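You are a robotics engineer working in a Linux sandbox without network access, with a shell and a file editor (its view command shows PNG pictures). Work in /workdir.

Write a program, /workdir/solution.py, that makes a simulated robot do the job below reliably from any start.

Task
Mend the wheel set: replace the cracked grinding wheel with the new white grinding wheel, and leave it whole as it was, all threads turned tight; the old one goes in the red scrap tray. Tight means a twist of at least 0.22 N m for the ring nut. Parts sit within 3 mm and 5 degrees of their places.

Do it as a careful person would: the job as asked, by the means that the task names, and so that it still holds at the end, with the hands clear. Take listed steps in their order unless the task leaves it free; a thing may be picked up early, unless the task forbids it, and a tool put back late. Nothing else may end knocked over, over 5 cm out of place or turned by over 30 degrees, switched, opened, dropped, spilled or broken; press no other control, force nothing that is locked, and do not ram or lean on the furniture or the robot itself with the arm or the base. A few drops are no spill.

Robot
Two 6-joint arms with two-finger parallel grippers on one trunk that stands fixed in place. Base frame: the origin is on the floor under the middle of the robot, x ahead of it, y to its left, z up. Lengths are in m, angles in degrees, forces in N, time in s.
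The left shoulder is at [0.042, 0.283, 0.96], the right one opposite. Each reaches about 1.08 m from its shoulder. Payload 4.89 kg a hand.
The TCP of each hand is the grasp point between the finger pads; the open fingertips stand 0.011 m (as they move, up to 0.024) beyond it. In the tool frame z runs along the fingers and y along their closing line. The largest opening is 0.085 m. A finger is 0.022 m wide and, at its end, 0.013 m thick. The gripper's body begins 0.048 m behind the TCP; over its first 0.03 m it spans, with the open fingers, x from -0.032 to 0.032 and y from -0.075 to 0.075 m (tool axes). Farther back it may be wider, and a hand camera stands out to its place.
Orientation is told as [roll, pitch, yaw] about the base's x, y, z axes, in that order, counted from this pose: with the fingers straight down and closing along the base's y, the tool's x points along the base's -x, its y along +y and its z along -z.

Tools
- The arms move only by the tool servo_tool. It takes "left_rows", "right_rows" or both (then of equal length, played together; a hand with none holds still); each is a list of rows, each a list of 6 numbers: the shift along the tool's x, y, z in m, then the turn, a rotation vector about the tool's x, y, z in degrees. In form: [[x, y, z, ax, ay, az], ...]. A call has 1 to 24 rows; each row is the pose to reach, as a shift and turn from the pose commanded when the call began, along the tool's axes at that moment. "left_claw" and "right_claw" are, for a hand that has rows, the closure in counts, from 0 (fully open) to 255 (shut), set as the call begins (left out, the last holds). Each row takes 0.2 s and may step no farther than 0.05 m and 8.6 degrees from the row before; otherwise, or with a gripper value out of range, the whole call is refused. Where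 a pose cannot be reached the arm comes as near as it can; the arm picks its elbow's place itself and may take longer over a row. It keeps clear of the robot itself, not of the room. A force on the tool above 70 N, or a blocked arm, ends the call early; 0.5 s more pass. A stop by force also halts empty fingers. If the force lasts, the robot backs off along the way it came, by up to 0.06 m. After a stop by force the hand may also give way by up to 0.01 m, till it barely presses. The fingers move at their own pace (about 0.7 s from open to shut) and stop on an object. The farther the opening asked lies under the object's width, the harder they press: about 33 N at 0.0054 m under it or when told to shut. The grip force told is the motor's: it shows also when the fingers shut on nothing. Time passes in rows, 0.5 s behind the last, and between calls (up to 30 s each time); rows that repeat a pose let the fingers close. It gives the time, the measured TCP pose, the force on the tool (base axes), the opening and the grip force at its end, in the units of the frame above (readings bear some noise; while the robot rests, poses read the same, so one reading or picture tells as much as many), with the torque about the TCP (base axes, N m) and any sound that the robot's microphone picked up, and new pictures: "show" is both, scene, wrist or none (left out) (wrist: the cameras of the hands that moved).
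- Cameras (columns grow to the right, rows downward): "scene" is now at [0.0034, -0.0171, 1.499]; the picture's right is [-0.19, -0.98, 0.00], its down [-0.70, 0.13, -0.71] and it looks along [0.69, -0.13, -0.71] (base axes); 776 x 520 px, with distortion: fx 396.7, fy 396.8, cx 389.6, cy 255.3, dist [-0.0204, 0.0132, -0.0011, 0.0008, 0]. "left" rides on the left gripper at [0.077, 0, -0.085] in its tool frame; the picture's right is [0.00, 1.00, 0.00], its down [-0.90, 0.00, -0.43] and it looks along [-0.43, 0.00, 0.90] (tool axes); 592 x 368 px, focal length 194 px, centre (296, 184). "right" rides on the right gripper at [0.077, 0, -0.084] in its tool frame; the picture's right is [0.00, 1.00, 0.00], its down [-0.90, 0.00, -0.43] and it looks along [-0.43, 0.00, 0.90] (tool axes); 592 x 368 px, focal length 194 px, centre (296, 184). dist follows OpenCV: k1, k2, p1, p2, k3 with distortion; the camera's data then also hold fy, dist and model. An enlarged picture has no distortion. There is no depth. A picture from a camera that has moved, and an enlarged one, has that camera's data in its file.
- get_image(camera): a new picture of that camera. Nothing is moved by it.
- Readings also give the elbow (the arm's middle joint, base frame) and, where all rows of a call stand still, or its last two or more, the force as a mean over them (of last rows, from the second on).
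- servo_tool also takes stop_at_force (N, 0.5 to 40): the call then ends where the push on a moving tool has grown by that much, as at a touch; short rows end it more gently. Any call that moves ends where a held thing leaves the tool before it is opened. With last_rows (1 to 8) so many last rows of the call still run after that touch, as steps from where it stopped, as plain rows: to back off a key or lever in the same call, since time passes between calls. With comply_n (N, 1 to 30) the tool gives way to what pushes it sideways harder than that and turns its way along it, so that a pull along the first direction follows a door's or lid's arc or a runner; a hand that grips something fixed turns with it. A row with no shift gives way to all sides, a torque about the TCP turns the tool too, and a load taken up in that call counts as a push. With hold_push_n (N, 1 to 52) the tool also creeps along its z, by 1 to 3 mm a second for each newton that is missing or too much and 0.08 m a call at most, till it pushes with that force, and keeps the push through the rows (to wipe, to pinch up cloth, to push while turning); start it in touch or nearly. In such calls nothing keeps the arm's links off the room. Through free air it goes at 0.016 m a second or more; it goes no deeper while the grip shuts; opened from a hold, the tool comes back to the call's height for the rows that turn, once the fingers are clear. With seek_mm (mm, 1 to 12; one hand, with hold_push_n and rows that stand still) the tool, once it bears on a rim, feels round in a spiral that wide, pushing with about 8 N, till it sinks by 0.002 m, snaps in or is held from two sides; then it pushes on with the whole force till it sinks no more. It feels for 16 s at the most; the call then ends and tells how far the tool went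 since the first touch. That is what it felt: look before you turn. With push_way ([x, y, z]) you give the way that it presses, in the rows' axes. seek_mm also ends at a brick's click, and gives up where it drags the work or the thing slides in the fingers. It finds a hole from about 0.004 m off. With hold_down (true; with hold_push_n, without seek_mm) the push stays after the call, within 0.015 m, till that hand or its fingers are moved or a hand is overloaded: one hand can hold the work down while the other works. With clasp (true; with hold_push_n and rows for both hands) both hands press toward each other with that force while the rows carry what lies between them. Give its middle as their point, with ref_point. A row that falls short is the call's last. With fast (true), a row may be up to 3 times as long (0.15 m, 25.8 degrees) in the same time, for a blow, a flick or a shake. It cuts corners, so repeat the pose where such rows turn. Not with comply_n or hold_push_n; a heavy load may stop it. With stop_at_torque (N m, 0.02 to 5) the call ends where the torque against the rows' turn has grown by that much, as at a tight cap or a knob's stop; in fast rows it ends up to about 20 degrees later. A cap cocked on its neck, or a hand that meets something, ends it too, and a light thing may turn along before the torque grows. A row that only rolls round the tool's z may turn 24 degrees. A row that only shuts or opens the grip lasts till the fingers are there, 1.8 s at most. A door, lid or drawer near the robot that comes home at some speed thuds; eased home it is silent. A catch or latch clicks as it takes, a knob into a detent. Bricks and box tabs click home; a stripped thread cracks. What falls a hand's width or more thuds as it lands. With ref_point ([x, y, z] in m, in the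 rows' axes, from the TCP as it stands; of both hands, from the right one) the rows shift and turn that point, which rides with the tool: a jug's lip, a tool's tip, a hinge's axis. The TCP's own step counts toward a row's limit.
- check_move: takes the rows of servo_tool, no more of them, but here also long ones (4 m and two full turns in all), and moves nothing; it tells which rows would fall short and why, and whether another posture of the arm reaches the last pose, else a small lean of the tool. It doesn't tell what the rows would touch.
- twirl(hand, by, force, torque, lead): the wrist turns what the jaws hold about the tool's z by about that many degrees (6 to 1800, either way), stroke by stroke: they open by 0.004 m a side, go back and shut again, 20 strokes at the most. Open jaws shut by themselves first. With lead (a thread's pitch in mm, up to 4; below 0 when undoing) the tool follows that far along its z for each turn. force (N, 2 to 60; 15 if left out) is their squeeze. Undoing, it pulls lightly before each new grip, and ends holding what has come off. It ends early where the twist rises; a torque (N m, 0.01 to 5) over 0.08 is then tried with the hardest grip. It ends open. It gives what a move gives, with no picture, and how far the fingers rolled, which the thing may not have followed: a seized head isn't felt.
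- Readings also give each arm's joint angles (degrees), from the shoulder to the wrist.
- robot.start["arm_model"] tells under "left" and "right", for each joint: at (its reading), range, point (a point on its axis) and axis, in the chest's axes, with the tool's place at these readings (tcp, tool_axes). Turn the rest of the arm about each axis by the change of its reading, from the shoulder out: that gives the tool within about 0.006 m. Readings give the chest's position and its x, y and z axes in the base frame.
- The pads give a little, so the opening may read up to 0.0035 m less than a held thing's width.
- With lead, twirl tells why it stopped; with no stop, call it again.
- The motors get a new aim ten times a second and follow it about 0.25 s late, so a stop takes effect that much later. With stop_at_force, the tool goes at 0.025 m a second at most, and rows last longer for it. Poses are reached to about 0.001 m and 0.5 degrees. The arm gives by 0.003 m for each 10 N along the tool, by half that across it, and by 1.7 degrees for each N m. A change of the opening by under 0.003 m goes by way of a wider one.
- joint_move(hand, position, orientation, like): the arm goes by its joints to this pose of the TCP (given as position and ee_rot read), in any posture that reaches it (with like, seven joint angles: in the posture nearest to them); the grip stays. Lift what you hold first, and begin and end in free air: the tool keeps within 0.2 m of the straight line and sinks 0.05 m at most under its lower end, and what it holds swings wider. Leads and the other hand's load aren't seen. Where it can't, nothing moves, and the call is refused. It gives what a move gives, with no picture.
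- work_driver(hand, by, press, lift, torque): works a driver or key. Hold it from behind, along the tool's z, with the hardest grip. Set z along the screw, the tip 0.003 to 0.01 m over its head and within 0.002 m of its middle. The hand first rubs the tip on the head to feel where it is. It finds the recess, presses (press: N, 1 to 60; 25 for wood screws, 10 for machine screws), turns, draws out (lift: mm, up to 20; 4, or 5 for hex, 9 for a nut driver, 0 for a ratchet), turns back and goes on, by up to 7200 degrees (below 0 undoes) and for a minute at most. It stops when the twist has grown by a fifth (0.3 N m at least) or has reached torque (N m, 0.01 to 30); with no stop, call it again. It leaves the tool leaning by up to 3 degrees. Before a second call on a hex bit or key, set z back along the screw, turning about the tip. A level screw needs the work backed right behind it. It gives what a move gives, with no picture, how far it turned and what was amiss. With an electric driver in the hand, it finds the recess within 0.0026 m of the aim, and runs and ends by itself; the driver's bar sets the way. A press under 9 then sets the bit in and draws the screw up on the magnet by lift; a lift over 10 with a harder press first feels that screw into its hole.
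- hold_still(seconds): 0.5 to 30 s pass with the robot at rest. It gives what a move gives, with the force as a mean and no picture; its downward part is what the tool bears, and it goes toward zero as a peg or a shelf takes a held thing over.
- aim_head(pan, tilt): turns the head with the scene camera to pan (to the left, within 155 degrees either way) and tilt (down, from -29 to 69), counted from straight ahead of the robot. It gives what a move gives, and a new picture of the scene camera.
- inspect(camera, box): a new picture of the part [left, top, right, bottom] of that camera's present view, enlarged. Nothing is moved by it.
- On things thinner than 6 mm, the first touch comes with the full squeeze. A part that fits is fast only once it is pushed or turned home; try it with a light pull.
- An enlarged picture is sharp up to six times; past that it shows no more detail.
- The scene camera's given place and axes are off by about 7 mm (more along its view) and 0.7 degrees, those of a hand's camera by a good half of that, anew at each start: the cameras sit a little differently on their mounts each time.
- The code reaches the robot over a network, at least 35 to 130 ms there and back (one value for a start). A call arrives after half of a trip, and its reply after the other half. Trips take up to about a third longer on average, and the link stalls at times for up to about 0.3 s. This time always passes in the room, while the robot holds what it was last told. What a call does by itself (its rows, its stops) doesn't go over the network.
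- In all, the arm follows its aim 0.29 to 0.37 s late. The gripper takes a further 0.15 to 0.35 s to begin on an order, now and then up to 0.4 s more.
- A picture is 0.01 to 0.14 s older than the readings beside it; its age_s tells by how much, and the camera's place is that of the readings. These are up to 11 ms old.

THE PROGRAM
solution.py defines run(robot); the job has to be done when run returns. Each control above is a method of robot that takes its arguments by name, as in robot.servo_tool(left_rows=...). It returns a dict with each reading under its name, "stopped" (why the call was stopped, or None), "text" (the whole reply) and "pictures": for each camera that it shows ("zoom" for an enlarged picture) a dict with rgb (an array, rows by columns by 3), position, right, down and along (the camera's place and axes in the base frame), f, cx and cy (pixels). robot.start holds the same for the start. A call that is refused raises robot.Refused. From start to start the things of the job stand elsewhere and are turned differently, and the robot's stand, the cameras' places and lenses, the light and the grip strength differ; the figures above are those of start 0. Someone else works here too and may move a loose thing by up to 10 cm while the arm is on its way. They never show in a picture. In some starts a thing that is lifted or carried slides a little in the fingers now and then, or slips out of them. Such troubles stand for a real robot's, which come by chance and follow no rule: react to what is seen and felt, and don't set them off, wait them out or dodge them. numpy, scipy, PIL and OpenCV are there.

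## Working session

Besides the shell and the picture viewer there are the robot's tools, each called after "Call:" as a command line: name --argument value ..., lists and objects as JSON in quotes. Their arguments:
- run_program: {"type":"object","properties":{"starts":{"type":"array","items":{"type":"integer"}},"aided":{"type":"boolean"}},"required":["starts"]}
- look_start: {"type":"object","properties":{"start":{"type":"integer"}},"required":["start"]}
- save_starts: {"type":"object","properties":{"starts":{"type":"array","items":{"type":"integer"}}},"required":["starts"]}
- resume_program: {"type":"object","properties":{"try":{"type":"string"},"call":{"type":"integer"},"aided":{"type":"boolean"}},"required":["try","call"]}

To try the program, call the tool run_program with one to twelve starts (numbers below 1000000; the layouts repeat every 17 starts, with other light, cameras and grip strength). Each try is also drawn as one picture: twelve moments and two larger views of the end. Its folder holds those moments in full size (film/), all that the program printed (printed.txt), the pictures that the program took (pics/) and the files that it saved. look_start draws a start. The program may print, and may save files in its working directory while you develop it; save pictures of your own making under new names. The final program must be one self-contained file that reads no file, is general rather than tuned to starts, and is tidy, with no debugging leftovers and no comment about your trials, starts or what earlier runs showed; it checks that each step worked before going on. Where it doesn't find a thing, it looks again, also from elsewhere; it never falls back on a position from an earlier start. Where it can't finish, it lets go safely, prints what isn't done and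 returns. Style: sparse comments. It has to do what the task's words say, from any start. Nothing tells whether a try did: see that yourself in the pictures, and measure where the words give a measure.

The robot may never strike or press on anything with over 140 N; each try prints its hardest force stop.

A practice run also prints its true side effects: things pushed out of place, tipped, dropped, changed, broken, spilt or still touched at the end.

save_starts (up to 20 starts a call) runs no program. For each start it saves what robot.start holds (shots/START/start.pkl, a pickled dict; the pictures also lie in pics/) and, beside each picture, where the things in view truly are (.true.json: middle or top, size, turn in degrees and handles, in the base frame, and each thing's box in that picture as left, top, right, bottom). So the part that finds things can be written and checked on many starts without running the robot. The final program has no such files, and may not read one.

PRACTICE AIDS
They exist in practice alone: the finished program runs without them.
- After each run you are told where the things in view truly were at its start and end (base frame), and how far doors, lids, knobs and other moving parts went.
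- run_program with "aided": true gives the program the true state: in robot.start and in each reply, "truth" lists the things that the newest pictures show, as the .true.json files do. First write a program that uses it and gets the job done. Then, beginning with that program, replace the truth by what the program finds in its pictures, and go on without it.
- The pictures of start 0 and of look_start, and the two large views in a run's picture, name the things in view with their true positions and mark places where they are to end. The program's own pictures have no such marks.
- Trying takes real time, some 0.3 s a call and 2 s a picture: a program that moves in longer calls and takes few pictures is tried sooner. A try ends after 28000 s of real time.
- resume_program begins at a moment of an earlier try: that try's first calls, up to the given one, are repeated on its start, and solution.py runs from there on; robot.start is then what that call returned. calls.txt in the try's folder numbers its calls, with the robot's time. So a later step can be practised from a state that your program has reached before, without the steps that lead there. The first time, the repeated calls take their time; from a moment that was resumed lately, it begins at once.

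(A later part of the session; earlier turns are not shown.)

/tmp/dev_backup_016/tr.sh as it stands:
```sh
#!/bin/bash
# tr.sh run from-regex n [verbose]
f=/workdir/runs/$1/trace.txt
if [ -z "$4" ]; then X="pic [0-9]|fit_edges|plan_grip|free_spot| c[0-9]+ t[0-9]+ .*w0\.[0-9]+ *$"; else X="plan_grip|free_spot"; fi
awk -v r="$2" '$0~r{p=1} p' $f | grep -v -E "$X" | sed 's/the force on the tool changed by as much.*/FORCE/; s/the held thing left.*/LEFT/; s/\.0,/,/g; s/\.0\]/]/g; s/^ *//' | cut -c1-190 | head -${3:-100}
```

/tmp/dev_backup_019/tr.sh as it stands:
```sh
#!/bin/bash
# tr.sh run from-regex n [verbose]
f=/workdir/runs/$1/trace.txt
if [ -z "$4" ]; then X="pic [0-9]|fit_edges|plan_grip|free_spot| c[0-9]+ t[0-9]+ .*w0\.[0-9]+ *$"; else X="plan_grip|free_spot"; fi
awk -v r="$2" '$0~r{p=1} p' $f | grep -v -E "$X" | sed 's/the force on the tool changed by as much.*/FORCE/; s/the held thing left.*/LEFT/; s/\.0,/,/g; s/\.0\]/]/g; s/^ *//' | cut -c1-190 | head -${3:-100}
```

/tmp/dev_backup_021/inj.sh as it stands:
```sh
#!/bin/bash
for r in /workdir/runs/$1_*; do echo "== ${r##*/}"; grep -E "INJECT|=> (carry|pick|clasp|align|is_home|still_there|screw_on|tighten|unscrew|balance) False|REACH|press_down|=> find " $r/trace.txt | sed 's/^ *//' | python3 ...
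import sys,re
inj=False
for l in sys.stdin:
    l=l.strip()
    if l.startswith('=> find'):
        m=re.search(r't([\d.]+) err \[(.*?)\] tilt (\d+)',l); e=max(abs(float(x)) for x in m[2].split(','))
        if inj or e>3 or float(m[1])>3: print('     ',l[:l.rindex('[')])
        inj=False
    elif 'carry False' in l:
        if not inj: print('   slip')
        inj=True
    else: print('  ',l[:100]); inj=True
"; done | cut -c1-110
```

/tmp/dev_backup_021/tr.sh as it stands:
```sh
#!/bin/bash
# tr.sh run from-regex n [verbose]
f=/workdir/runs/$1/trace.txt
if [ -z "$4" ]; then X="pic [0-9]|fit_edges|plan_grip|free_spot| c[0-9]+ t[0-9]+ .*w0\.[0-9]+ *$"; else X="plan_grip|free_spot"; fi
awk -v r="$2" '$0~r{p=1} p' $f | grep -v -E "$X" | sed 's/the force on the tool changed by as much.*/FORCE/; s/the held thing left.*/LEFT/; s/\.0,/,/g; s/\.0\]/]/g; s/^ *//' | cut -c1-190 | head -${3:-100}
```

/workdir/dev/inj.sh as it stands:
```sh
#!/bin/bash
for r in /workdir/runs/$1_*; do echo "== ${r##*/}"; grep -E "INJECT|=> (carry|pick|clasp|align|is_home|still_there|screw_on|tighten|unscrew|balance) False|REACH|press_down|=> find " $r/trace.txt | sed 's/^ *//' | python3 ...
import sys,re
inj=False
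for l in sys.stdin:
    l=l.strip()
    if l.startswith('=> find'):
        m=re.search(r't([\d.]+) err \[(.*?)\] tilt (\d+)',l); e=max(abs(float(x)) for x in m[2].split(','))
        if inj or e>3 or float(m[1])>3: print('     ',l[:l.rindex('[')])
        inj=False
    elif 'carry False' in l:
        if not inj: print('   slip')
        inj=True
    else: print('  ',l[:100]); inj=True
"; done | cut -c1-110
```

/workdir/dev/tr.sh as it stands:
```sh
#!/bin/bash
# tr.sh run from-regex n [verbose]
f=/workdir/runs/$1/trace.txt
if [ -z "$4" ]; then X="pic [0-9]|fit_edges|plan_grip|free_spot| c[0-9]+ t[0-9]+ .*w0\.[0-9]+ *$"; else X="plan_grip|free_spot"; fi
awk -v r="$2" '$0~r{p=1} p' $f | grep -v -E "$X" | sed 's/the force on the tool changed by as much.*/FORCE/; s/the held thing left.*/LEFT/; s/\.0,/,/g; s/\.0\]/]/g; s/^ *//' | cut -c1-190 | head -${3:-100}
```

Call:
run_program --starts '[54,55,56,57,58,59,60,61,62,63,45,52]' --aided true

```text
start 54: the program ran to its end; ended at 907 s after 442 calls; force stops 0; side effects: none; picture: runs/022_start54/film.png
truly, at the start (base frame, m): wheel hub middle [0.868, -0.07, 0.791], turned -90.0 degrees; white grinding wheel middle [0.868, -0.31, 0.767], turned -90.0 degrees; wheel flange middle [0.868, -0.07, 0.793], turned -90.0 degrees; spacer ring middle [0.868, -0.07, 0.805], turned -90.0 degrees; ring nut middle [0.868, -0.07, 0.819], turned -90.0 degrees; cracked grinding wheel middle [0.868, -0.07, 0.779], turned -90.0 degrees; wheel scrap top [0.868, 0.19, 0.724], turned -90.0 degrees; red scrap tray middle [0.868, 0.19, 0.735], turned -90.0 degrees
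truly, at the end (base frame, m): wheel hub middle [0.868, -0.07, 0.791], turned -87.0 degrees; white grinding wheel middle [0.868, -0.07, 0.779], turned -107.0 degrees; wheel flange middle [0.868, -0.07, 0.793], turned -84.0 degrees; spacer ring middle [0.868, -0.07, 0.805], turned -80.0 degrees; ring nut middle [0.868, -0.07, 0.819], turned 4.0 degrees; cracked grinding wheel middle [0.864, 0.19, 0.731], turned -84.0 degrees; wheel scrap top [0.868, 0.19, 0.724], turned -90.0 degrees
The white wheel is on, the ring nut is tight and the cracked wheel is in the tray.
undo torque [-0.07, -0.2, -0.38, -0.35, -0.28, -0.24, -0.2, -0.13, -0.08, -0.06, -0.05, -0.06, -0.05, -0.06, -0.05, -0.01]
calls 442 pics 78 time 906.6

start 55: the program ran to its end; ended at 1083 s after 518 calls; force stops 0; side effects: none; picture: runs/022_start55/film.png
truly, at the start (base frame, m): wheel hub middle [0.718, -0.02, 0.791], turned -90.0 degrees; white grinding wheel middle [0.718, -0.26, 0.767], turned -90.0 degrees; wheel flange middle [0.718, -0.02, 0.793], turned -90.0 degrees; spacer ring middle [0.718, -0.02, 0.805], turned -90.0 degrees; ring nut middle [0.718, -0.02, 0.819], turned -90.0 degrees; cracked grinding wheel middle [0.718, -0.02, 0.779], turned -90.0 degrees; wheel scrap top [0.718, 0.24, 0.724], turned -90.0 degrees; red scrap tray middle [0.718, 0.24, 0.735], turned -90.0 degrees
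truly, at the end (base frame, m): wheel hub middle [0.718, -0.02, 0.791], turned -87.0 degrees; white grinding wheel middle [0.718, -0.02, 0.779], turned -87.0 degrees; wheel flange middle [0.718, -0.02, 0.793], turned 166.0 degrees; spacer ring middle [0.718, -0.02, 0.805], turned -15.0 degrees; ring nut middle [0.718, -0.02, 0.819], turned 64.0 degrees; cracked grinding wheel middle [0.717, 0.238, 0.731], turned -88.0 degrees; wheel scrap top [0.718, 0.24, 0.724], turned -90.0 degrees; red scrap tray middle [0.718, 0.24, 0.735], turned -90.0 degrees
The white wheel is on, the ring nut is tight and the cracked wheel is in the tray.
undo torque [-0.07, -0.1, -0.37, -0.27, -0.26, -0.23, -0.17, -0.16, -0.09, -0.06, -0.04, -0.06, -0.04, -0.04, -0.04, -0.06]
calls 518 pics 90 time 1083.1

start 56: the program ran to its end; ended at 998 s after 495 calls; force stops 0; side effects: none; picture: runs/022_start56/film.png
truly, at the start (base frame, m): wheel hub middle [0.768, -0.12, 0.791], turned -90.0 degrees; white grinding wheel middle [0.768, -0.36, 0.767], turned -90.0 degrees; wheel flange middle [0.768, -0.12, 0.793], turned -90.0 degrees; spacer ring middle [0.768, -0.12, 0.805], turned -90.0 degrees; ring nut middle [0.768, -0.12, 0.819], turned -90.0 degrees; cracked grinding wheel middle [0.768, -0.12, 0.779], turned -90.0 degrees; wheel scrap top [0.768, 0.14, 0.724], turned -90.0 degrees; red scrap tray middle [0.768, 0.14, 0.735], turned -90.0 degrees
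truly, at the end (base frame, m): wheel hub middle [0.768, -0.12, 0.791], turned -87.0 degrees; white grinding wheel middle [0.768, -0.12, 0.779], turned -71.0 degrees; wheel flange middle [0.768, -0.12, 0.793], turned -133.0 degrees; spacer ring middle [0.768, -0.12, 0.805], turned 142.0 degrees; ring nut middle [0.768, -0.12, 0.819], turned 19.0 degrees; cracked grinding wheel middle [0.76, 0.143, 0.731], turned -89.0 degrees; wheel scrap top [0.768, 0.141, 0.724], turned -90.0 degrees
The white wheel is on, the ring nut is tight and the cracked wheel is in the tray.
undo torque [-0.1, -0.19, -0.4, -0.35, -0.28, -0.27, -0.18, -0.16, -0.11, -0.07, -0.06, -0.07, -0.02, -0.07, -0.06, -0.05]
calls 495 pics 83 time 998.1

start 57: the program ran to its end; ended at 1123 s after 557 calls; force stops 0; side effects: none; picture: runs/022_start57/film.png
truly, at the start (base frame, m): wheel hub middle [0.768, 0.08, 0.791], turned -90.0 degrees; white grinding wheel middle [0.768, -0.16, 0.767], turned -90.0 degrees; wheel flange middle [0.768, 0.08, 0.793], turned -90.0 degrees; spacer ring middle [0.768, 0.08, 0.805], turned -90.0 degrees; ring nut middle [0.768, 0.08, 0.819], turned -90.0 degrees; cracked grinding wheel middle [0.768, 0.08, 0.779], turned -90.0 degrees; wheel scrap top [0.768, 0.34, 0.724], turned -90.0 degrees; red scrap tray middle [0.768, 0.34, 0.735], turned -90.0 degrees
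truly, at the end (base frame, m): wheel hub middle [0.768, 0.08, 0.791], turned -87.0 degrees; white grinding wheel middle [0.768, 0.08, 0.779], turned -87.0 degrees; wheel flange middle [0.768, 0.08, 0.793], turned -66.0 degrees; spacer ring middle [0.768, 0.08, 0.805], turned -15.0 degrees; ring nut middle [0.768, 0.08, 0.819], turned 19.0 degrees; cracked grinding wheel middle [0.767, 0.336, 0.731], turned -88.0 degrees; wheel scrap top [0.768, 0.34, 0.724], turned -90.0 degrees; red scrap tray middle [0.768, 0.34, 0.735], turned -90.0 degrees
The white wheel is on, the ring nut is tight and the cracked wheel is in the tray.
undo torque [-0.08, -0.15, -0.37, -0.32, -0.26, -0.26, -0.16, -0.13, -0.09, -0.07, -0.05, -0.07, -0.06, -0.05, -0.04, -0.03]
calls 557 pics 87 time 1123.2

start 58: the program ran to its end; ended at 1189 s after 581 calls; force stops 0; side effects: none; picture: runs/022_start58/film.png
truly, at the start (base frame, m): wheel hub middle [0.868, -0.07, 0.791], turned -90.0 degrees; white grinding wheel middle [0.868, -0.31, 0.767], turned -90.0 degrees; wheel flange middle [0.868, -0.07, 0.793], turned -90.0 degrees; spacer ring middle [0.868, -0.07, 0.805], turned -90.0 degrees; ring nut middle [0.868, -0.07, 0.819], turned -90.0 degrees; cracked grinding wheel middle [0.868, -0.07, 0.779], turned -90.0 degrees; wheel scrap top [0.868, 0.19, 0.724], turned -90.0 degrees
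truly, at the end (base frame, m): wheel hub middle [0.868, -0.07, 0.791], turned -87.0 degrees; white grinding wheel middle [0.868, -0.07, 0.779], turned -87.0 degrees; wheel flange middle [0.868, -0.07, 0.793], turned 67.0 degrees; spacer ring middle [0.868, -0.07, 0.805], turned -83.0 degrees; ring nut middle [0.868, -0.07, 0.819], turned 4.0 degrees; cracked grinding wheel middle [0.868, 0.188, 0.731], turned -88.0 degrees; wheel scrap top [0.868, 0.19, 0.724], turned -90.0 degrees
The white wheel is on, the ring nut is tight and the cracked wheel is in the tray.
undo torque [-0.11, -0.1, -0.27, -0.16, -0.04, -0.06, -0.38, -0.33, -0.28, -0.24, -0.17, -0.16, -0.08, -0.04, -0.08, -0.03]
calls 581 pics 96 time 1189.2

start 59: the program ran to its end; ended at 1058 s after 514 calls; force stops 0; side effects: none; picture: runs/022_start59/film.png
truly, at the start (base frame, m): wheel hub middle [0.868, -0.07, 0.791], turned -90.0 degrees; white grinding wheel middle [0.868, -0.31, 0.767], turned -90.0 degrees; wheel flange middle [0.868, -0.07, 0.793], turned -90.0 degrees; spacer ring middle [0.868, -0.07, 0.805], turned -90.0 degrees; ring nut middle [0.868, -0.07, 0.819], turned -90.0 degrees; cracked grinding wheel middle [0.868, -0.07, 0.779], turned -90.0 degrees; wheel scrap top [0.868, 0.19, 0.724], turned -90.0 degrees; red scrap tray middle [0.868, 0.19, 0.735], turned -90.0 degrees
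truly, at the end (base frame, m): wheel hub middle [0.868, -0.07, 0.791], turned -87.0 degrees; white grinding wheel middle [0.868, -0.07, 0.779], turned -87.0 degrees; wheel flange middle [0.868, -0.07, 0.793], turned -84.0 degrees; spacer ring middle [0.868, -0.07, 0.805], turned 48.0 degrees; ring nut middle [0.868, -0.07, 0.819], turned 4.0 degrees; cracked grinding wheel middle [0.86, 0.184, 0.731], turned -89.0 degrees; wheel scrap top [0.868, 0.19, 0.724], turned -90.0 degrees
The white wheel is on, the ring nut is tight and the cracked wheel is in the tray.
undo torque [-0.07, -0.12, -0.32, -0.14, -0.03, -0.06, -0.36, -0.33, -0.3, -0.2, -0.25, -0.17, -0.13, -0.04, -0.05, -0.04]
calls 514 pics 79 time 1057.8

start 60: the program ran to its end; ended at 903 s after 447 calls; force stops 0; side effects: none; picture: runs/022_start60/film.png
truly, at the start (base frame, m): wheel hub middle [0.718, -0.02, 0.791], turned -90.0 degrees; white grinding wheel middle [0.718, -0.26, 0.767], turned -90.0 degrees; wheel flange middle [0.718, -0.02, 0.793], turned -90.0 degrees; spacer ring middle [0.718, -0.02, 0.805], turned -90.0 degrees; ring nut middle [0.718, -0.02, 0.819], turned -90.0 degrees; cracked grinding wheel middle [0.718, -0.02, 0.779], turned -90.0 degrees; wheel scrap top [0.718, 0.24, 0.724], turned -90.0 degrees; red scrap tray middle [0.718, 0.24, 0.735], turned -90.0 degrees
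truly, at the end (base frame, m): wheel hub middle [0.718, -0.02, 0.791], turned -87.0 degrees; white grinding wheel middle [0.718, -0.02, 0.779], turned -59.0 degrees; wheel flange middle [0.718, -0.02, 0.793], turned -90.0 degrees; spacer ring middle [0.718, -0.02, 0.805], turned 87.0 degrees; ring nut middle [0.718, -0.02, 0.819], turned 21.0 degrees; cracked grinding wheel middle [0.713, 0.228, 0.731], turned -89.0 degrees; wheel scrap top [0.718, 0.24, 0.724], turned -90.0 degrees; red scrap tray middle [0.718, 0.24, 0.735], turned -90.0 degrees
The white wheel is on, the ring nut is tight and the cracked wheel is in the tray.
undo torque [-0.06, -0.11, -0.35, -0.29, -0.26, -0.22, -0.15, -0.09, -0.06, -0.06, -0.04, -0.02, -0.04, -0.05, -0.07, -0.06]
calls 447 pics 69 time 902.8

start 61: the program ran to its end; ended at 1204 s after 580 calls; force stops 0; side effects: none; picture: runs/022_start61/film.png
truly, at the start (base frame, m): wheel hub middle [0.818, -0.02, 0.791], turned -90.0 degrees; white grinding wheel middle [0.818, -0.26, 0.767], turned -90.0 degrees; wheel flange middle [0.818, -0.02, 0.793], turned -90.0 degrees; spacer ring middle [0.818, -0.02, 0.805], turned -90.0 degrees; ring nut middle [0.818, -0.02, 0.819], turned -90.0 degrees; cracked grinding wheel middle [0.818, -0.02, 0.779], turned -90.0 degrees; wheel scrap top [0.818, 0.24, 0.724], turned -90.0 degrees; red scrap tray middle [0.818, 0.24, 0.735], turned -90.0 degrees
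truly, at the end (base frame, m): wheel hub middle [0.818, -0.02, 0.791], turned -87.0 degrees; white grinding wheel middle [0.818, -0.02, 0.779], turned -88.0 degrees; wheel flange middle [0.818, -0.02, 0.793], turned -67.0 degrees; spacer ring middle [0.818, -0.02, 0.805], turned -133.0 degrees; ring nut middle [0.818, -0.02, 0.819], turned 2.0 degrees; cracked grinding wheel middle [0.816, 0.24, 0.731], turned -88.0 degrees; wheel scrap top [0.818, 0.24, 0.724], turned -90.0 degrees
The white wheel is on, the ring nut is tight and the cracked wheel is in the tray.
undo torque [-0.09, -0.17, -0.29, -0.26, -0.24, -0.14, -0.11, -0.05, -0.06, -0.01, -0.03, -0.07, -0.05, -0.05, -0.04, -0.06]
calls 580 pics 115 time 1203.5

start 62: the program ran to its end; ended at 958 s after 464 calls; force stops 0; side effects: none; picture: runs/022_start62/film.png
truly, at the start (base frame, m): wheel hub middle [0.718, -0.07, 0.791], turned -90.0 degrees; white grinding wheel middle [0.718, -0.31, 0.767], turned -90.0 degrees; wheel flange middle [0.718, -0.07, 0.793], turned -90.0 degrees; spacer ring middle [0.718, -0.07, 0.805], turned -90.0 degrees; ring nut middle [0.718, -0.07, 0.819], turned -90.0 degrees; cracked grinding wheel middle [0.718, -0.07, 0.779], turned -90.0 degrees; wheel scrap top [0.718, 0.19, 0.724], turned -90.0 degrees; red scrap tray middle [0.718, 0.19, 0.735], turned -90.0 degrees
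truly, at the end (base frame, m): wheel hub middle [0.718, -0.07, 0.791], turned -87.0 degrees; white grinding wheel middle [0.718, -0.07, 0.779], turned -85.0 degrees; wheel flange middle [0.718, -0.07, 0.793], turned -157.0 degrees; spacer ring middle [0.718, -0.07, 0.805], turned -82.0 degrees; ring nut middle [0.718, -0.07, 0.819], turned 19.0 degrees; cracked grinding wheel middle [0.715, 0.188, 0.731], turned -89.0 degrees; wheel scrap top [0.718, 0.19, 0.724], turned -90.0 degrees; red scrap tray middle [0.718, 0.19, 0.735], turned -90.0 degrees
The white wheel is on, the ring nut is tight and the cracked wheel is in the tray.
undo torque [-0.11, -0.11, -0.4, -0.32, -0.3, -0.23, -0.16, -0.18, -0.1, -0.08, -0.06, -0.03, -0.05, -0.03, -0.06, -0.05]
calls 464 pics 78 time 958.3

start 63: the program ran to its end; ended at 1245 s after 577 calls; force stops 0; side effects: none; picture: runs/022_start63/film.png
truly, at the start (base frame, m): wheel hub middle [0.768, 0.03, 0.791], turned -90.0 degrees; white grinding wheel middle [0.768, -0.21, 0.767], turned -90.0 degrees; wheel flange middle [0.768, 0.03, 0.793], turned -90.0 degrees; spacer ring middle [0.768, 0.03, 0.805], turned -90.0 degrees; ring nut middle [0.768, 0.03, 0.819], turned -90.0 degrees; cracked grinding wheel middle [0.768, 0.03, 0.779], turned -90.0 degrees; wheel scrap top [0.768, 0.29, 0.724], turned -90.0 degrees; red scrap tray middle [0.768, 0.29, 0.735], turned -90.0 degrees
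truly, at the end (base frame, m): wheel hub middle [0.768, 0.03, 0.791], turned -87.0 degrees; white grinding wheel middle [0.768, 0.03, 0.779], turned -88.0 degrees; wheel flange middle [0.768, 0.03, 0.793], turned 17.0 degrees; spacer ring middle [0.768, 0.03, 0.805], turned 52.0 degrees; ring nut middle [0.768, 0.03, 0.819], turned 3.0 degrees; cracked grinding wheel middle [0.765, 0.285, 0.731], turned -88.0 degrees; wheel scrap top [0.771, 0.287, 0.724], turned -90.0 degrees; red scrap tray middle [0.771, 0.287, 0.735], turned -90.0 degrees
The white wheel is on, the ring nut is tight and the cracked wheel is in the tray.
undo torque [0.02, -0.07, -0.12, -0.32, -0.29, -0.23, -0.19, -0.18, -0.11, -0.05, -0.04, -0.02, -0.08, -0.03, -0.04, -0.05]
calls 577 pics 127 time 1245.0

start 45: the program ran to its end; ended at 2122 s after 899 calls; force stops 0; side effects: none; picture: runs/022_start45/film.png
truly, at the start (base frame, m): wheel hub middle [0.718, -0.07, 0.791], turned -90.0 degrees; white grinding wheel middle [0.718, -0.31, 0.767], turned -90.0 degrees; wheel flange middle [0.718, -0.07, 0.793], turned -90.0 degrees; spacer ring middle [0.718, -0.07, 0.805], turned -90.0 degrees; ring nut middle [0.718, -0.07, 0.819], turned -90.0 degrees; cracked grinding wheel middle [0.718, -0.07, 0.779], turned -90.0 degrees; wheel scrap top [0.718, 0.19, 0.724], turned -90.0 degrees; red scrap tray middle [0.718, 0.19, 0.735], turned -90.0 degrees
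truly, at the end (base frame, m): wheel hub middle [0.718, -0.07, 0.791], turned -90.0 degrees; white grinding wheel middle [0.718, -0.069, 0.779], turned -88.0 degrees; wheel flange middle [0.718, -0.07, 0.793], turned -81.0 degrees; spacer ring middle [0.563, -0.296, 0.725], turned -88.0 degrees; ring nut middle [0.614, -0.227, 0.727], turned 151.0 degrees; cracked grinding wheel middle [0.711, 0.189, 0.731], turned -89.0 degrees; wheel scrap top [0.718, 0.19, 0.724], turned -90.0 degrees; red scrap tray middle [0.718, 0.19, 0.735], turned -90.0 degrees
Stopped: the flange is not to be found. Not done: fit the flange, fit the spacer ring, screw on the ring nut, check the tray.
calls 899 pics 307 time 2121.6

start 52: the program ran to its end; ended at 967 s after 466 calls; force stops 0; side effects: none; picture: runs/022_start52/film.png
truly, at the start (base frame, m): wheel hub middle [0.718, 0.08, 0.791], turned -90.0 degrees; white grinding wheel middle [0.718, -0.16, 0.767], turned -90.0 degrees; wheel flange middle [0.718, 0.08, 0.793], turned -90.0 degrees; spacer ring middle [0.718, 0.08, 0.805], turned -90.0 degrees; ring nut middle [0.718, 0.08, 0.819], turned -90.0 degrees; cracked grinding wheel middle [0.718, 0.08, 0.779], turned -90.0 degrees; wheel scrap top [0.718, 0.34, 0.724], turned -90.0 degrees; red scrap tray middle [0.718, 0.34, 0.735], turned -90.0 degrees
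truly, at the end (base frame, m): wheel hub middle [0.718, 0.08, 0.791], turned -87.0 degrees; white grinding wheel middle [0.718, 0.08, 0.779], turned -90.0 degrees; wheel flange middle [0.718, 0.08, 0.793], turned -84.0 degrees; spacer ring middle [0.718, 0.08, 0.805], turned 151.0 degrees; ring nut middle [0.718, 0.08, 0.819], turned 3.0 degrees; cracked grinding wheel middle [0.716, 0.348, 0.731], turned -88.0 degrees; wheel scrap top [0.718, 0.342, 0.724], turned -90.0 degrees; red scrap tray middle [0.718, 0.342, 0.735], turned -90.0 degrees
The white wheel is on, the ring nut is tight and the cracked wheel is in the tray.
undo torque [-0.03, -0.11, -0.43, -0.36, -0.32, -0.27, -0.24, -0.17, -0.12, -0.02, -0.02, -0.05, -0.03, -0.04, -0.06, -0.03]
calls 466 pics 80 time 967.2
```

```bash
cd /workdir && dev/inj.sh 022; dev/tr.sh 022_start45 "mount_ring flange" 90
```

```text
== 022_start45
   => clasp False
      => find [0.7183, -0.0711, 0.7792] t0.4 err [0.3, -1.1, 0.2] tilt 0 
   INJECT carry white wheel row 10 of 26
      => find [0.6559, -0.2103, 0.7394] t9.2 err [-0.1, -0.3, 0.4] tilt 9 
   INJECT carry white wheel row 3 of 16
      => find [0.627, -0.1775, 0.742] t1.9 err [0.0, -0.5, -0.0] tilt 2 
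   INJECT carry white wheel row 11 of 13
      => find [0.5648, -0.0729, 0.7273] t0.0 err [0.8, -0.9, 0.3] tilt 0 
   INJECT carry flange row 28 of 30
      => find [0.7195, -0.0693, 0.8054] t20.1 err [1.5, 0.7, 12.4] tilt 0 
   => pick False
      => find [0.7196, -0.0695, 0.8052] t21.5 err [1.6, 0.5, 12.2] tilt 0 
   => pick False
      => find [0.7196, -0.0695, 0.8057] t21.9 err [1.6, 0.5, 12.7] tilt 0 
   => pick False
      => find [0.7196, -0.0694, 0.8056] t21.4 err [1.6, 0.6, 12.6] tilt 0 
   => pick False
== 022_start52
   INJECT carry spacer ring row 1 of 25
      => find [0.7161, 0.0326, 0.8079] t85.0 err [1.1, -2.4, -1.1] tilt 90 
   slip
      => find [0.6379, -0.055, 0.7317] t14.4 err [-0.1, -1.0, -3.3] tilt 28 
   INJECT carry flange row 17 of 22
      => find [0.5691, 0.2281, 0.7261] t0.0 err [0.1, 1.1, 0.1] tilt 0 
   INJECT carry cracked wheel row 8 of 15
      => find [0.614, 0.0831, 0.7346] t5.2 err [-0.0, 0.1, -0.4] tilt 6 
   INJECT carry cracked wheel row 10 of 26
      => find [0.6576, 0.1912, 0.752] t9.6 err [0.6, 0.2, -0.0] tilt 10 
== 022_start54
   INJECT carry cracked wheel row 6 of 15
      => find [0.8069, -0.0592, 0.7795] t46.0 err [0.9, 0.8, 0.5] tilt 46 
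   INJECT carry white wheel row 1 of 28
      => find [0.8601, -0.2777, 0.7646] t31.1 err [0.1, 1.3, 0.6] tilt 31 
   INJECT carry white wheel row 11 of 25
      => find [0.7987, -0.1811, 0.7415] t1.8 err [-0.3, 0.9, -0.5] tilt 2 
   INJECT carry white wheel row 14 of 16
      => find [0.7179, -0.0437, 0.7273] t0.0 err [-0.1, 1.3, 0.3] tilt 0 
   => still_there False
   => pick False
      => find [0.7316, -0.3525, 0.7253] t0.0 err [-0.4, 1.5, 0.3] tilt 0 
== 022_start55
   slip
      => find [0.6901, -0.1129, 0.7272] t0.0 err [0.1, 0.1, 0.2] tilt 0 
   => still_there False
   => pick False
      => find [0.6223, -0.111, 0.7272] t0.0 err [0.3, 0.0, 0.2] tilt 0 
   INJECT EDGE carry ring nut
      => find [0.6227, -0.2462, 0.7272] t0.0 err [0.7, 0.8, 0.2] tilt 180 
   INJECT EDGE carry spacer ring
      => find [0.5304, -0.2225, 0.7407] t90.0 err [-187.6, -203.5, -64.3] tilt 0 
      => find [0.5407, -0.2341, 0.7252] t0.0 err [-177.3, -215.1, -79.8] tilt 0 
   INJECT EDGE carry flange
      => find [0.5745, -0.3217, 0.7262] t0.0 err [-143.5, -302.7, -66.8] tilt 0 
      => find [0.5693, 0.0048, 0.7272] t0.0 err [-148.7, 23.8, -51.8] tilt 0 
   slip
      => find [0.5983, 0.0486, 0.7332] t4.3 err [-119.7, 67.6, -45.8] tilt 0 
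      => find [0.7166, 0.2378, 0.7318] t0.3 err [-1.4, 256.8, -47.2] tilt 0 
      => find [0.5706, 0.0071, 0.7272] t0.0 err [-150.4, 267.1, -39.8] tilt 0 
      => find [0.5746, -0.3218, 0.7262] t0.0 err [-143.4, -302.8, -66.8] tilt 0 
      => find [0.5405, -0.2343, 0.7252] t0.0 err [-177.5, -215.3, -79.8] tilt 0 
== 022_start56
   INJECT EDGE carry spacer ring
      => find [0.6153, -0.3742, 0.725] t0.0 err [-0.7, -0.2, -0.0] tilt 180 
   INJECT carry flange row 13 of 22
      => find [0.6514, -0.0224, 0.726] t0.0 err [-0.6, -0.4, -0.0] tilt 0 
   => clasp False
      => find [0.7683, -0.1216, 0.7791] t0.3 err [-0.7, -0.6, 0.1] tilt 0 
   => balance False
   => clasp False
      => find [0.7678, -0.1215, 0.7791] t0.4 err [-0.2, -0.5, 0.1] tilt 0 
   INJECT carry cracked wheel row 8 of 15
      => find [0.6694, -0.1227, 0.7529] t20.5 err [0.4, -0.7, -0.1] tilt 20 
   INJECT carry cracked wheel row 10 of 26
      => find [0.7111, -0.0167, 0.7509] t8.9 err [0.1, -0.7, -0.1] tilt 9 
== 022_start57
   slip
      => find [0.7681, 0.0801, 0.8053] t1.3 err [0.1, 0.1, 0.3] tilt 0 
   slip
      => find [0.666, -0.0046, 0.7399] t9.6 err [-0.0, -0.6, -0.1] tilt 10 
   INJECT carry flange row 17 of 22
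      => find [0.7403, 0.1173, 0.7931] t0.4 err [0.3, 0.3, 0.1] tilt 0 
   slip
      => find [0.6844, -0.0708, 0.7355] t30.0 err [-0.6, -0.8, -0.5] tilt 31 
   slip
      => find [0.6835, -0.0852, 0.7345] t27.8 err [-0.5, -0.2, -0.5] tilt 29 
   INJECT carry spacer ring row 23 of 25
      => find [0.7684, 0.0793, 0.8052] t1.9 err [0.4, -0.7, 0.2] tilt 0 
   press_down spacer ring
      => find [0.655, -0.0777, 0.7272] t0.0 err [-0.0, -0.7, 0.2] tilt 0 
== 022_start58
   INJECT EDGE carry flange
      => find [0.6887, -0.3465, 0.746] t90.0 err [0.7, -0.5, -1.0] tilt 90 
   INJECT carry flange row 21 of 22
      => find [0.7104, -0.3578, 0.7263] t0.0 err [0.4, 0.2, 0.3] tilt 0 
   => balance False
   => clasp False
      => find [0.8695, -0.0703, 0.7791] t0.2 err [0.5, -0.3, 0.1] tilt 0 
   slip
      => find [0.8235, -0.0581, 0.7858] t54.8 err [0.5, -0.1, 0.8] tilt 55 
   => balance False
   => clasp False
      => find [0.7204, -0.0469, 0.7273] t0.0 err [0.4, -0.9, 0.3] tilt 0 
   => still_there False
   => clasp False
      => find [0.7295, -0.0759, 0.7273] t0.0 err [0.5, -0.9, 0.3] tilt 0 
   INJECT carry white wheel row 1 of 5
      => find [0.728, -0.0675, 0.7273] t0.0 err [1.0, -0.5, 0.3] tilt 0 
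== 022_start59
   INJECT carry spacer ring row 20 of 25
      => find [0.8457, -0.1021, 0.8] t21.0 err [0.7, 0.9, -0.0] tilt 21 
   INJECT carry spacer ring row 21 of 25
      => find [0.8552, -0.0944, 0.8073] t58.8 err [0.2, 0.6, -0.7] tilt 56 
   INJECT EDGE carry spacer ring
      => find [0.7416, -0.2828, 0.7252] t0.0 err [0.6, 0.2, 0.2] tilt 0 
== 022_start60
   INJECT EDGE carry spacer ring
      => find [0.5516, -0.2417, 0.7406] t90.0 err [-3.4, -0.7, -1.4] tilt 90 
   INJECT EDGE carry spacer ring
      => find [0.584, -0.2435, 0.7251] t0.0 err [-1.0, 0.5, 0.1] tilt 180 
   INJECT carry cracked wheel row 22 of 25
      => find [0.7128, 0.2276, 0.7312] t0.3 err [-0.2, -0.4, 0.2] tilt 0 
   INJECT carry white wheel row 13 of 15
      => find [0.7172, -0.0198, 0.7796] t0.3 err [-0.8, 0.2, 0.6] tilt 0 
   press_down white wheel
      => find [0.5986, -0.3254, 0.7261] t0.0 err [-0.4, -0.4, 0.1] tilt 0 
== 022_start61
   INJECT carry spacer ring row 12 of 25
      => find [0.7262, -0.1253, 0.7252] t0.0 err [0.2, 0.7, 0.2] tilt 0 
   INJECT carry flange row 26 of 28
      => find [0.818, -0.0187, 0.8008] t15.3 err [-0.0, 1.3, 7.8] tilt 0 
   INJECT carry flange row 22 of 27
      => find [0.7978, -0.0591, 0.7937] t0.4 err [-0.2, -0.1, 0.7] tilt 0 
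   INJECT carry ring nut row 15 of 18
      => find [0.7399, -0.0958, 0.7272] t0.0 err [-0.1, 0.2, 0.2] tilt 0 
== 022_start62
   INJECT EDGE carry flange
      => find [0.5505, -0.3649, 0.7459] t90.0 err [0.5, -0.9, -1.1] tilt 90 
   INJECT carry flange row 10 of 22
      => find [0.6042, -0.3573, 0.7264] t0.0 err [0.2, -1.3, 0.4] tilt 0 
   => still_there False
   => pick False
      => find [0.5786, -0.0759, 0.7274] t0.0 err [0.6, -0.9, 0.4] tilt 0 
   INJECT carry white wheel row 13 of 15
      => find [0.7183, -0.0711, 0.7796] t0.2 err [0.3, -1.1, 0.6] tilt 0 
   press_down white wheel
      => find [0.6044, -0.3573, 0.7264] t0.0 err [0.4, -1.3, 0.4] tilt 0 
   INJECT carry spacer ring row 23 of 25
      => find [0.7185, -0.0715, 0.8052] t2.4 err [0.5, -1.5, 0.2] tilt 0 
   press_down spacer ring
      => find [0.6135, -0.227, 0.7274] t0.0 err [0.5, -1.0, 0.4] tilt 0 
== 022_start63
   INJECT carry spacer ring row 3 of 25
      => find [0.7496, -0.0032, 0.8003] t22.2 err [0.6, -0.2, 0.3] tilt 22 
   INJECT EDGE carry spacer ring
      => find [0.632, -0.3429, 0.7254] t0.0 err [0.0, -0.9, 0.4] tilt 180 
   INJECT EDGE carry flange
      => find [0.634, 0.1754, 0.7467] t74.6 err [-1.0, 6.4, 0.7] tilt 90 
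   INJECT carry white wheel row 11 of 26
      => find [0.6984, -0.0995, 0.7393] t8.9 err [0.4, -0.5, 0.3] tilt 9 
mount_ring flange
find flange
search flange ([0.6, -0.3773, 0.7253] t0, 0.5600) err [0, -0.3, -0.7] tilt 0
=> find [0.6, -0.3774, 0.7263] t0.0 err [-0, -0.4, 0.3] tilt 0 [0.6, -0.3774, 0.7263] t0.0
bring_ring flange
pick flange right
still_there flange right
nudge flange ([0.6001, -0.3777, 0.7263] t0, 0.6236) err [0.1, -0.7, 0.3] tilt 0
=> still_there True 
=> pick True 
thread_on flange
carry flange (right) [0.7184, -0.0709, 0.7933] t0.0 0
TRUTH wheel flange [0.6, -0.378, 0.737] -84.0 1
TRUTH wheel flange [0.701, -0.115, 0.837] -80.0 0
TRUTH wheel flange [0.717, -0.071, 0.836] -80.0 0
INJECT carry flange row 28 of 30
TRUTH wheel flange [0.718, -0.07, 0.793] -81.0 0
=> carry False 
=> thread_on False 
=> bring_ring False 
find flange
search flange ([0.7149, -0.071, 0.7876] t42.3, 0.4056) err [-3.1, -1, -5.4] tilt 0
search flange ([0.7168, -0.0696, 0.7976] t12.8, 0.3875) err [-1.2, 0.4, 4.6] tilt 0
search flange ([0.6851, -0.0688, 0.8268] t25.9, 0.5195) err [-32.9, 1.2, 33.8] tilt 0
search flange ([0.7158, -0.0698, 0.7894] t42.3, 0.4483) err [-2.2, 0.2, -3.6] tilt 0
search flange ([0.7206, -0.0687, 0.8031] t24.4, 0.4075) err [2.6, 1.3, 10.1] tilt 0
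search flange ([0.7213, -0.0665, 0.7802] t52, 0.4368) err [3.3, 3.5, -12.8] tilt 0
search flange ([0.719, -0.0649, 0.8016] t37.3, 0.4049) err [1, 5.1, 8.6] tilt 0
search flange ([0.715, -0.0678, 0.7984] t30.3, 0.5397) err [-3, 2.2, 5.4] tilt 0
search flange ([0.7195, -0.0687, 0.7905] t31.8, 0.4382) err [1.5, 1.3, -2.5] tilt 0
search flange ([0.719, -0.0655, 0.7803] t57.2, 0.4640) err [1, 4.5, -12.7] tilt 0
search flange ([0.7195, -0.0651, 0.8018] t39.5, 0.4330) err [1.5, 4.9, 8.8] tilt 0
search flange ([0.7162, -0.0682, 0.7976] t29.3, 0.5089) err [-1.8, 1.8, 4.6] tilt 0
search flange ([0.7163, -0.0674, 0.7983] t28.7, 0.4866) err [-1.7, 2.6, 5.3] tilt 0
search flange ([0.7194, -0.0722, 0.8061] t27.3, 0.4565) err [1.4, -2.2, 13.1] tilt 0
search flange ([0.72, -0.0693, 0.8057] t27.3, 0.4354) err [2, 0.7, 12.7] tilt 0
search flange ([0.7186, -0.0725, 0.7854] t46.1, 0.5157) err [0.6, -2.5, -7.6] tilt 0
search flange ([0.7169, -0.0742, 0.799] t28, 0.4602) err [-1.1, -4.2, 6] tilt 0
search flange ([0.7198, -0.0722, 0.8058] t27.8, 0.4564) err [1.8, -2.2, 12.8] tilt 0
search flange ([0.7203, -0.0692, 0.8052] t26.8, 0.4324) err [2.3, 0.8, 12.2] tilt 0
search flange ([0.7174, -0.0714, 0.7985] t17, 0.5634) err [-0.6, -1.4, 5.5] tilt 0
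search flange ([0.7314, -0.0949, 0.7734] t33.4, 0.2877) err [13.4, -24.9, -19.6] tilt 0
search flange ([0.7192, -0.0722, 0.8062] t24.7, 0.4450) err [1.2, -2.2, 13.2] tilt 0
search flange ([0.7165, -0.0702, 0.7971] t13.9, 0.4174) err [-1.5, -0.2, 4.1] tilt 0
search flange ([0.6831, -0.1085, 0.7466] t34, 0.2823) err [-34.9, -38.5, -46.4] tilt 0
search flange ([0.7219, -0.0652, 0.7958] t14.8, 0.3475) err [3.9, 4.8, 2.8] tilt 0
search flange ([0.7194, -0.0723, 0.8065] t26.5, 0.4679) err [1.4, -2.3, 13.5] tilt 0
search flange ([0.7201, -0.0689, 0.8052] t25.2, 0.4340) err [2.1, 1.1, 12.2] tilt 0
search flange ([0.7261, 0.0205, 0.7638] t57.2, 0.1625) err [8.1, 90.5, -29.2] tilt 0
search flange ([0.5222, 0.3507, 0.7464] t90, 0.1579) err [-195.8, 420.7, -46.6] tilt 0
search flange ([0.6715, -0.103, 0.7351] t21.2, 0.1829) err [-46.5, -33, -57.9] tilt 0
search flange ([0.5126, -0.4537, 0.7458] t90, 0.1179) err [-205.4, -383.7, -47.2] tilt 0
=> find [0.7195, -0.0693, 0.8054] t20.1 err [1.5, 0.7, 12.4] tilt 0 [0.7195, -0.0693, 0.8054] t20.1
bring_ring flange
pick flange right
still_there flange right
nudge flange ([0.72, -0.0688, 0.8054] t20.1, 0.4299) err [2, 1.2, 12.4] tilt 0
=> still_there True 
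=> pick False 
=> bring_ring False 
find flange
search flange ([0.72, -0.0668, 0.7808] t54, 0.4644) err [2, 3.2, -12.2] tilt 0
search flange ([0.7202, -0.0694, 0.8056] t26.2, 0.4427) err [2.2, 0.6, 12.6] tilt 0
search flange ([0.6194, -0.0881, 0.7935] t44.4, 0.5421) err [-98.6, -18.1, 0.5] tilt 0
search flange ([0.7185, -0.071, 0.7892] t35.2, 0.5159) err [0.5, -1, -3.8] tilt 0
search flange ([0.7184, -0.0733, 0.7835] t44.4, 0.4278) err [0.4, -3.3, -9.5] tilt 0
search flange ([0.7207, -0.0663, 0.7814] t54.3, 0.4478) err [2.7, 3.7, -11.6] tilt 0
search flange ([0.7191, -0.0647, 0.8019] t39.6, 0.4419) err [1.1, 5.3, 8.9] tilt 0
search flange ([0.7216, -0.0661, 0.7811] t55.6, 0.4412) err [3.6, 3.9, -11.9] tilt 0
search flange ([0.719, -0.0658, 0.8025] t34.7, 0.3992) err [1, 4.2, 9.5] tilt 0
search flange ([0.7168, -0.0693, 0.7962] t28.8, 0.5350) err [-1.2, 0.7, 3.2] tilt 0
search flange ([0.7206, -0.0696, 0.7915] t28.1, 0.4445) err [2.6, 0.4, -1.5] tilt 0
search flange ([0.7184, -0.0661, 0.7793] t56.1, 0.4659) err [0.4, 3.9, -13.7] tilt 0
search flange ([0.7205, -0.069, 0.8055] t29.7, 0.4335) err [2.5, 1, 12.5] tilt 0
search flange ([0.7161, -0.0683, 0.7981] t28.1, 0.5045) err [-1.9, 1.7, 5.1] tilt 0
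search flange ([0.7163, -0.0671, 0.7984] t28.5, 0.4782) err [-1.7, 2.9, 5.4] tilt 0
search flange ([0.7197, -0.0719, 0.8055] t26.1, 0.4460) err [1.7, -1.9, 12.5] tilt 0
search flange ([0.7202, -0.0695, 0.8053] t28.6, 0.4343) err [2.2, 0.5, 12.3] tilt 0
search flange ([0.7169, -0.0745, 0.8001] t28.9, 0.5016) err [-1.1, -4.5, 7.1] tilt 0
search flange ([0.7178, -0.073, 0.7841] t47.6, 0.4651) err [-0.2, -3, -8.9] tilt 0
search flange ([0.7185, -0.0662, 0.7812] t54.8, 0.4553) err [0.5, 3.8, -11.8] tilt 0
search flange ([0.7188, -0.066, 0.8028] t36.9, 0.4239) err [0.8, 4, 9.8] tilt 0
search flange ([0.7183, -0.074, 0.7969] t17.3, 0.5339) err [0.3, -4, 3.9] tilt 0
search flange ([0.7201, -0.0761, 0.7951] t17.5, 0.3545) err [2.1, -6.1, 2.1] tilt 0
search flange ([0.7198, -0.0721, 0.806] t27, 0.4600) err [1.8, -2.1, 13] tilt 0
search flange ([0.7202, -0.0693, 0.8053] t25.9, 0.4369) err [2.2, 0.7, 12.3] tilt 0
search flange ([0.6721, -0.1067, 0.7494] t39.3, 0.3240) err [-45.9, -36.7, -43.6] tilt 0
search flange ([0.6791, -0.1088, 0.746] t38.8, 0.3016) err [-38.9, -38.8, -47] tilt 0
search flange ([0.7217, -0.0642, 0.7797] t57, 0.4653) err [3.7, 5.8, -13.3] tilt 0
search flange ([0.7164, -0.0741, 0.8004] t28, 0.4285) err [-1.6, -4.1, 7.4] tilt 0
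```

```bash
cd /workdir && for r in 45 56 58; do echo == $r; grep -n -B14 "=> clasp False" runs/022_start$r/trace.txt | grep -v -E "pic |fit_edges|nudge|search" | sed 's/^\([0-9]*\)[-:] */\1 /; s/\.0,/,/g; s/\.0\]/]/g' | cut -c1-260; done
```

```text
== 45
181 => still_there True 
182 c125 t260 l [0.7184, 0.0208, 0.7944] y90 F[0, -0, -0] Tz0.03 g0 w0.0601 r [0.7173, -0.1643, 0.7935] y-90 F[0, 0, -0] Tz0.01 g0 w0.0600 
183 c126 t261 l [0.7184, 0.0215, 0.7945] y90 F[0, -0, 0] Tz0.01 g0 w0.0601 r [0.7185, -0.1633, 0.7946] y-90 F[-0, 0, -0] Tz-0.01 g0 w0.0600 
184 c127 t264 l [0.7194, 0.0122, 0.7945] y90 F[-3, 26, 1] Tz-0.36 g2 w0.0613 r [0.7194, -0.1525, 0.7953] y-89 F[-2, -23, 0] Tz0.24 g2 w0.0603 
185 balance 
186 c128 t265 l [0.7197, 0.0121, 0.7945] y90 F[-3, 29, 1] Tz-0.23 g4 w0.0613 r [0.7195, -0.1524, 0.7953] y-89 F[-3, -26, 1] Tz0.19 g3 w0.0609 
187 => balance True 
188 TRUTH cracked grinding wheel [0.719, -0.07, 0.782] -88.0 5
189 c129 t267 l [0.718, 0.0109, 0.7997] y88 F[-2, 27, -3] Tz-0.40 g7 w0.0617 r [0.7205, -0.1526, 0.8] y-89 F[-0, -27, -2] Tz-0.09 g1 w0.0602 in row 4 (left hand): the held thing left the tool; the commanded p
190 TRUTH cracked grinding wheel [0.718, -0.07, 0.779] -89.0 0
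191 c130 t268 l [0.7198, 0.015, 0.7981] y89 F[0, 0, 0] Tz0.03 g0 w0.0600 r [0.7206, -0.158, 0.7986] y-89 F[0, -1, 0] Tz-0.01 g0 w0.0599 in row 4 (left hand): the held thing left the tool; the commanded p
192 c131 t270 l [0.7179, 0.0231, 0.8009] y88 F[1, -0, 0] Tz-0.02 g0 w0.0600 r [0.7208, -0.1641, 0.7996] y-89 F[0, -0, -1] Tz0.04 g0 w0.0599 
193 c132 t271 l [0.7171, 0.0232, 0.8711] y88 F[-1, -1, -0] Tz0.01 g0 w0.0600 r [0.7197, -0.164, 0.8697] y-89 F[-0, 0, -0] Tz0.01 g0 w0.0599 
194 => clasp False 
== 56
224 still_there cracked wheel right
227 => still_there True 
228 c149 t314 l [0.7683, -0.027, 0.7937] y90 F[0, 0, -0] Tz-0.02 g0 w0.0603 r [0.7687, -0.2135, 0.7948] y-90 F[0, 0, -0] Tz0.02 g0 w0.0606 
229 c150 t315 l [0.7675, -0.0281, 0.7948] y90 F[0, -0, 0] Tz0.03 g0 w0.0603 
230 c151 t318 l [0.7692, -0.0381, 0.7934] y90 F[-4, 30, 1] Tz-0.25 g3 w0.0615 r [0.7687, -0.2029, 0.7951] y-90 F[-1, -26, -0] Tz0.13 g1 w0.0607 
231 balance 
232 c152 t320 l [0.7692, -0.0381, 0.7935] y90 F[-3, 30, 1] Tz-0.25 g4 w0.0615 r [0.7689, -0.2028, 0.7949] y-90 F[-1, -27, -1] Tz0.09 g2 w0.0607 
233 c153 t321 l [0.7692, -0.0381, 0.7935] y90 F[-2, 29, 0] Tz0.10 g3 w0.0606 r [0.769, -0.2028, 0.7951] y-90 F[-2, -26, -1] Tz-0.08 g2 w0.0607 
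234 => balance True 
235 c154 t323 l [0.7686, -0.0382, 0.7953] y90 F[-2, 30, -3] Tz0.00 g1 w0.0603 r [0.7683, -0.2032, 0.7982] y-90 F[0, -25, -2] Tz-0.09 g0 w0.0605 in row 4 (left hand): the held thing left the tool; the commanded p
236 c155 t324 l [0.7688, -0.0256, 0.7946] y90 F[0, -0, 0] Tz-0.02 g0 w0.0603 r [0.7686, -0.2153, 0.7983] y-90 F[-0, 0, 1] Tz-0.01 g0 w0.0605 
237 c156 t326 l [0.7679, -0.0252, 0.8687] y90 F[1, 1, 0] Tz0.01 g0 w0.0603 r [0.7685, -0.2158, 0.8704] y-90 F[-2, -0, -1] Tz0.01 g0 w0.0605 
238 => clasp False 
 -
256 => still_there True 
257 c169 t351 l [0.7693, -0.0281, 0.795] y90 F[-0, 0, -0] Tz0.01 g0 w0.0603 r [0.7679, -0.2143, 0.794] y-90 F[0, 0, -0] Tz0.01 g0 w0.0600 
258 c170 t353 l [0.7681, -0.0292, 0.7941] y90 F[-0, 0, 0] Tz0.06 g0 w0.0603 
259 c171 t355 l [0.7692, -0.0382, 0.7948] y90 F[-4, 28, 3] Tz-0.11 g5 w0.0613 r [0.7686, -0.2033, 0.7951] y-90 F[-1, -24, 0] Tz-0.04 g1 w0.0608 
260 balance 
261 => balance True 
262 TRUTH cracked grinding wheel [0.768, -0.121, 0.78] -89.0 2
263 c172 t358 l [0.7699, -0.0369, 0.7957] y90 F[-4, 30, -3] Tz-0.80 g0 w0.0575 r [0.7687, -0.2034, 0.7977] y-90 F[-1, -24, -3] Tz0.83 g2 w0.0608 
264 balance 
265 TRUTH cracked grinding wheel [0.768, -0.121, 0.78] -88.0 0
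266 c173 t358 l [0.7704, -0.038, 0.7966] y89 F[-1, 2, 1] Tz-0.04 g0 w0.0610 r [0.7692, -0.2037, 0.7979] y-89 F[-0, -2, -0] Tz0.05 g0 w0.0604 in row 1 (left hand): the held thing left the tool; the commanded p
267 => balance False 
268 c174 t360 l [0.7699, -0.0261, 0.7965] y89 F[-1, 0, -0] Tz0.00 g0 w0.0610 r [0.7696, -0.2148, 0.7983] y-89 F[-0, 0, 0] Tz-0.02 g0 w0.0604 
269 c175 t361 l [0.7713, -0.0237, 0.8715] y89 F[0, -1, 2] Tz0.06 g0 w0.0610 r [0.7701, -0.2159, 0.8706] y-89 F[-0, 0, 0] Tz-0.04 g0 w0.0604 
270 => clasp False 
== 58
232 c164 t350 l [0.8693, 0.0234, 0.825] y90 F[0, 0, 0] Tz-0.02 g0 w0.0601 
233 still_there cracked wheel right
236 => still_there True 
237 c166 t352 l [0.8701, 0.0232, 0.7944] y90 F[-0, 0, 0] Tz-0.02 g0 w0.0601 r [0.8695, -0.1641, 0.7963] y-90 F[0, 0, -0] Tz-0.03 g0 w0.0599 
238 c167 t354 l [0.8693, 0.0232, 0.7955] y90 F[0, 0, -0] Tz0.00 g0 w0.0601 r [0.8695, -0.1641, 0.7954] y-90 F[-0, 0, -0] Tz0.04 g0 w0.0599 
239 c168 t355 l [0.869, 0.0223, 0.7944] y90 F[0, 0, 0] Tz0.00 g0 w0.0601 r [0.8683, -0.1641, 0.7944] y-90 F[0, -0, -0] Tz-0.01 g0 w0.0599 
240 c169 t359 l [0.87, 0.0123, 0.7964] y90 F[-3, 23, 1] Tz-0.18 g15 w0.0628 r [0.8691, -0.1524, 0.7942] y-90 F[-2, -23, -0] Tz0.00 g4 w0.0607 
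241 balance 
242 c170 t360 l [0.8692, 0.0133, 0.7972] y90 F[0, -1, -0] Tz-0.01 g1 w0.0606 r [0.8689, -0.1528, 0.7946] y-90 F[-1, -2, 1] Tz0.06 g0 w0.0600 in row 2 (left hand): the held thing left the tool; the commanded p
243 => balance False 
244 c171 t361 l [0.8694, 0.0256, 0.796] y90 F[-0, 0, 0] Tz-0.02 g0 w0.0606 r [0.869, -0.1643, 0.7936] y-90 F[0, -0, 0] Tz0.00 g0 w0.0600 
245 c172 t363 l [0.869, 0.0257, 0.8711] y90 F[0, -0, 0] Tz-0.03 g0 w0.0606 r [0.8681, -0.1645, 0.8705] y-90 F[0, 0, 0] Tz0.00 g0 w0.0600 
246 => clasp False 
 -
478 c292 t626 l [0.7195, 0.0458, 0.773] y90 F[-0, -0, -0] Tz-0.01 g0 w0.0601 r [0.72, -0.1399, 0.7732] y-90 F[-0, -0, -0] Tz-0.03 g0 w0.0604 
479 still_there white wheel right
482 => still_there True 
483 c294 t628 l [0.7201, 0.0458, 0.7428] y90 F[-0, 0, 0] Tz-0.02 g0 w0.0601 r [0.7199, -0.1396, 0.7421] y-90 F[-0, 0, 0] Tz-0.01 g0 w0.0604 
484 c295 t630 l [0.7193, 0.0468, 0.7428] y90 F[0, 0, 0] Tz0.01 g0 w0.0601 r [0.7198, -0.1395, 0.7431] y-90 F[-0, -0, -0] Tz-0.01 g0 w0.0604 
485 TRUTH white grinding wheel [0.721, -0.046, 0.727] -85.0 0
486 c296 t633 l [0.7218, 0.0368, 0.7424] y90 F[-0, 28, 1] Tz-0.44 g4 w0.0614 r [0.721, -0.13, 0.744] y-90 F[-1, -28, 2] Tz0.36 g13 w0.0542 
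487 balance 
488 c297 t634 l [0.7216, 0.0367, 0.7427] y89 F[1, 1, 0] Tz-0.05 g1 w0.0602 r [0.7203, -0.1292, 0.7424] y-89 F[-0, -1, 0] Tz-0.04 g0 w0.0602 in row 2 (left hand): the held thing left the tool; the commanded p
489 => balance False 
490 c298 t636 l [0.7217, 0.0488, 0.7424] y89 F[0, 0, -0] Tz0.01 g0 w0.0602 r [0.7207, -0.1415, 0.7422] y-89 F[-1, -0, 0] Tz-0.02 g0 w0.0602 
491 c299 t638 l [0.7222, 0.0485, 0.8698] y89 F[0, 0, 0] Tz0.01 g0 w0.0602 r [0.7199, -0.1427, 0.8699] y-89 F[1, 0, -0] Tz-0.02 g0 w0.0597 
492 => clasp False 
 -
500 => find [0.7204, -0.0469, 0.7273] t0.0 err [0.4, -0.9, 0.3] tilt 0 [0.7204, -0.0469, 0.7273] t0.0
501 free_spot white wheel
502 => free_spot [0.7189, -0.0455] 
503 lower_wheel 
504 clasp white wheel
505 c305 t652 l [0.7202, 0.0452, 0.8697] y90 F[0, -0, 0] Tz0.00 g0 w0.0602 r [0.7203, -0.1408, 0.8704] y-90 F[0, 0, -0] Tz-0.01 g0 w0.0599 
506 TRUTH white grinding wheel [0.729, -0.075, 0.727] -87.0 0
507 c306 t657 l [0.7199, 0.0461, 0.7727] y90 F[-0, 0, -0] Tz0.00 g0 w0.0602 r [0.7199, -0.1391, 0.7734] y-90 F[0, 0, 0] Tz-0.01 g0 w0.0599 
508 still_there white wheel right
511 => still_there False 
512 c308 t659 l [0.7197, 0.0473, 0.8688] y90 F[-1, 0, 0] Tz0.00 g0 w0.0602 r [0.7189, -0.1404, 0.8715] y-90 F[0, 0, 0] Tz0.00 g0 w0.0599 
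513 => clasp False 
```

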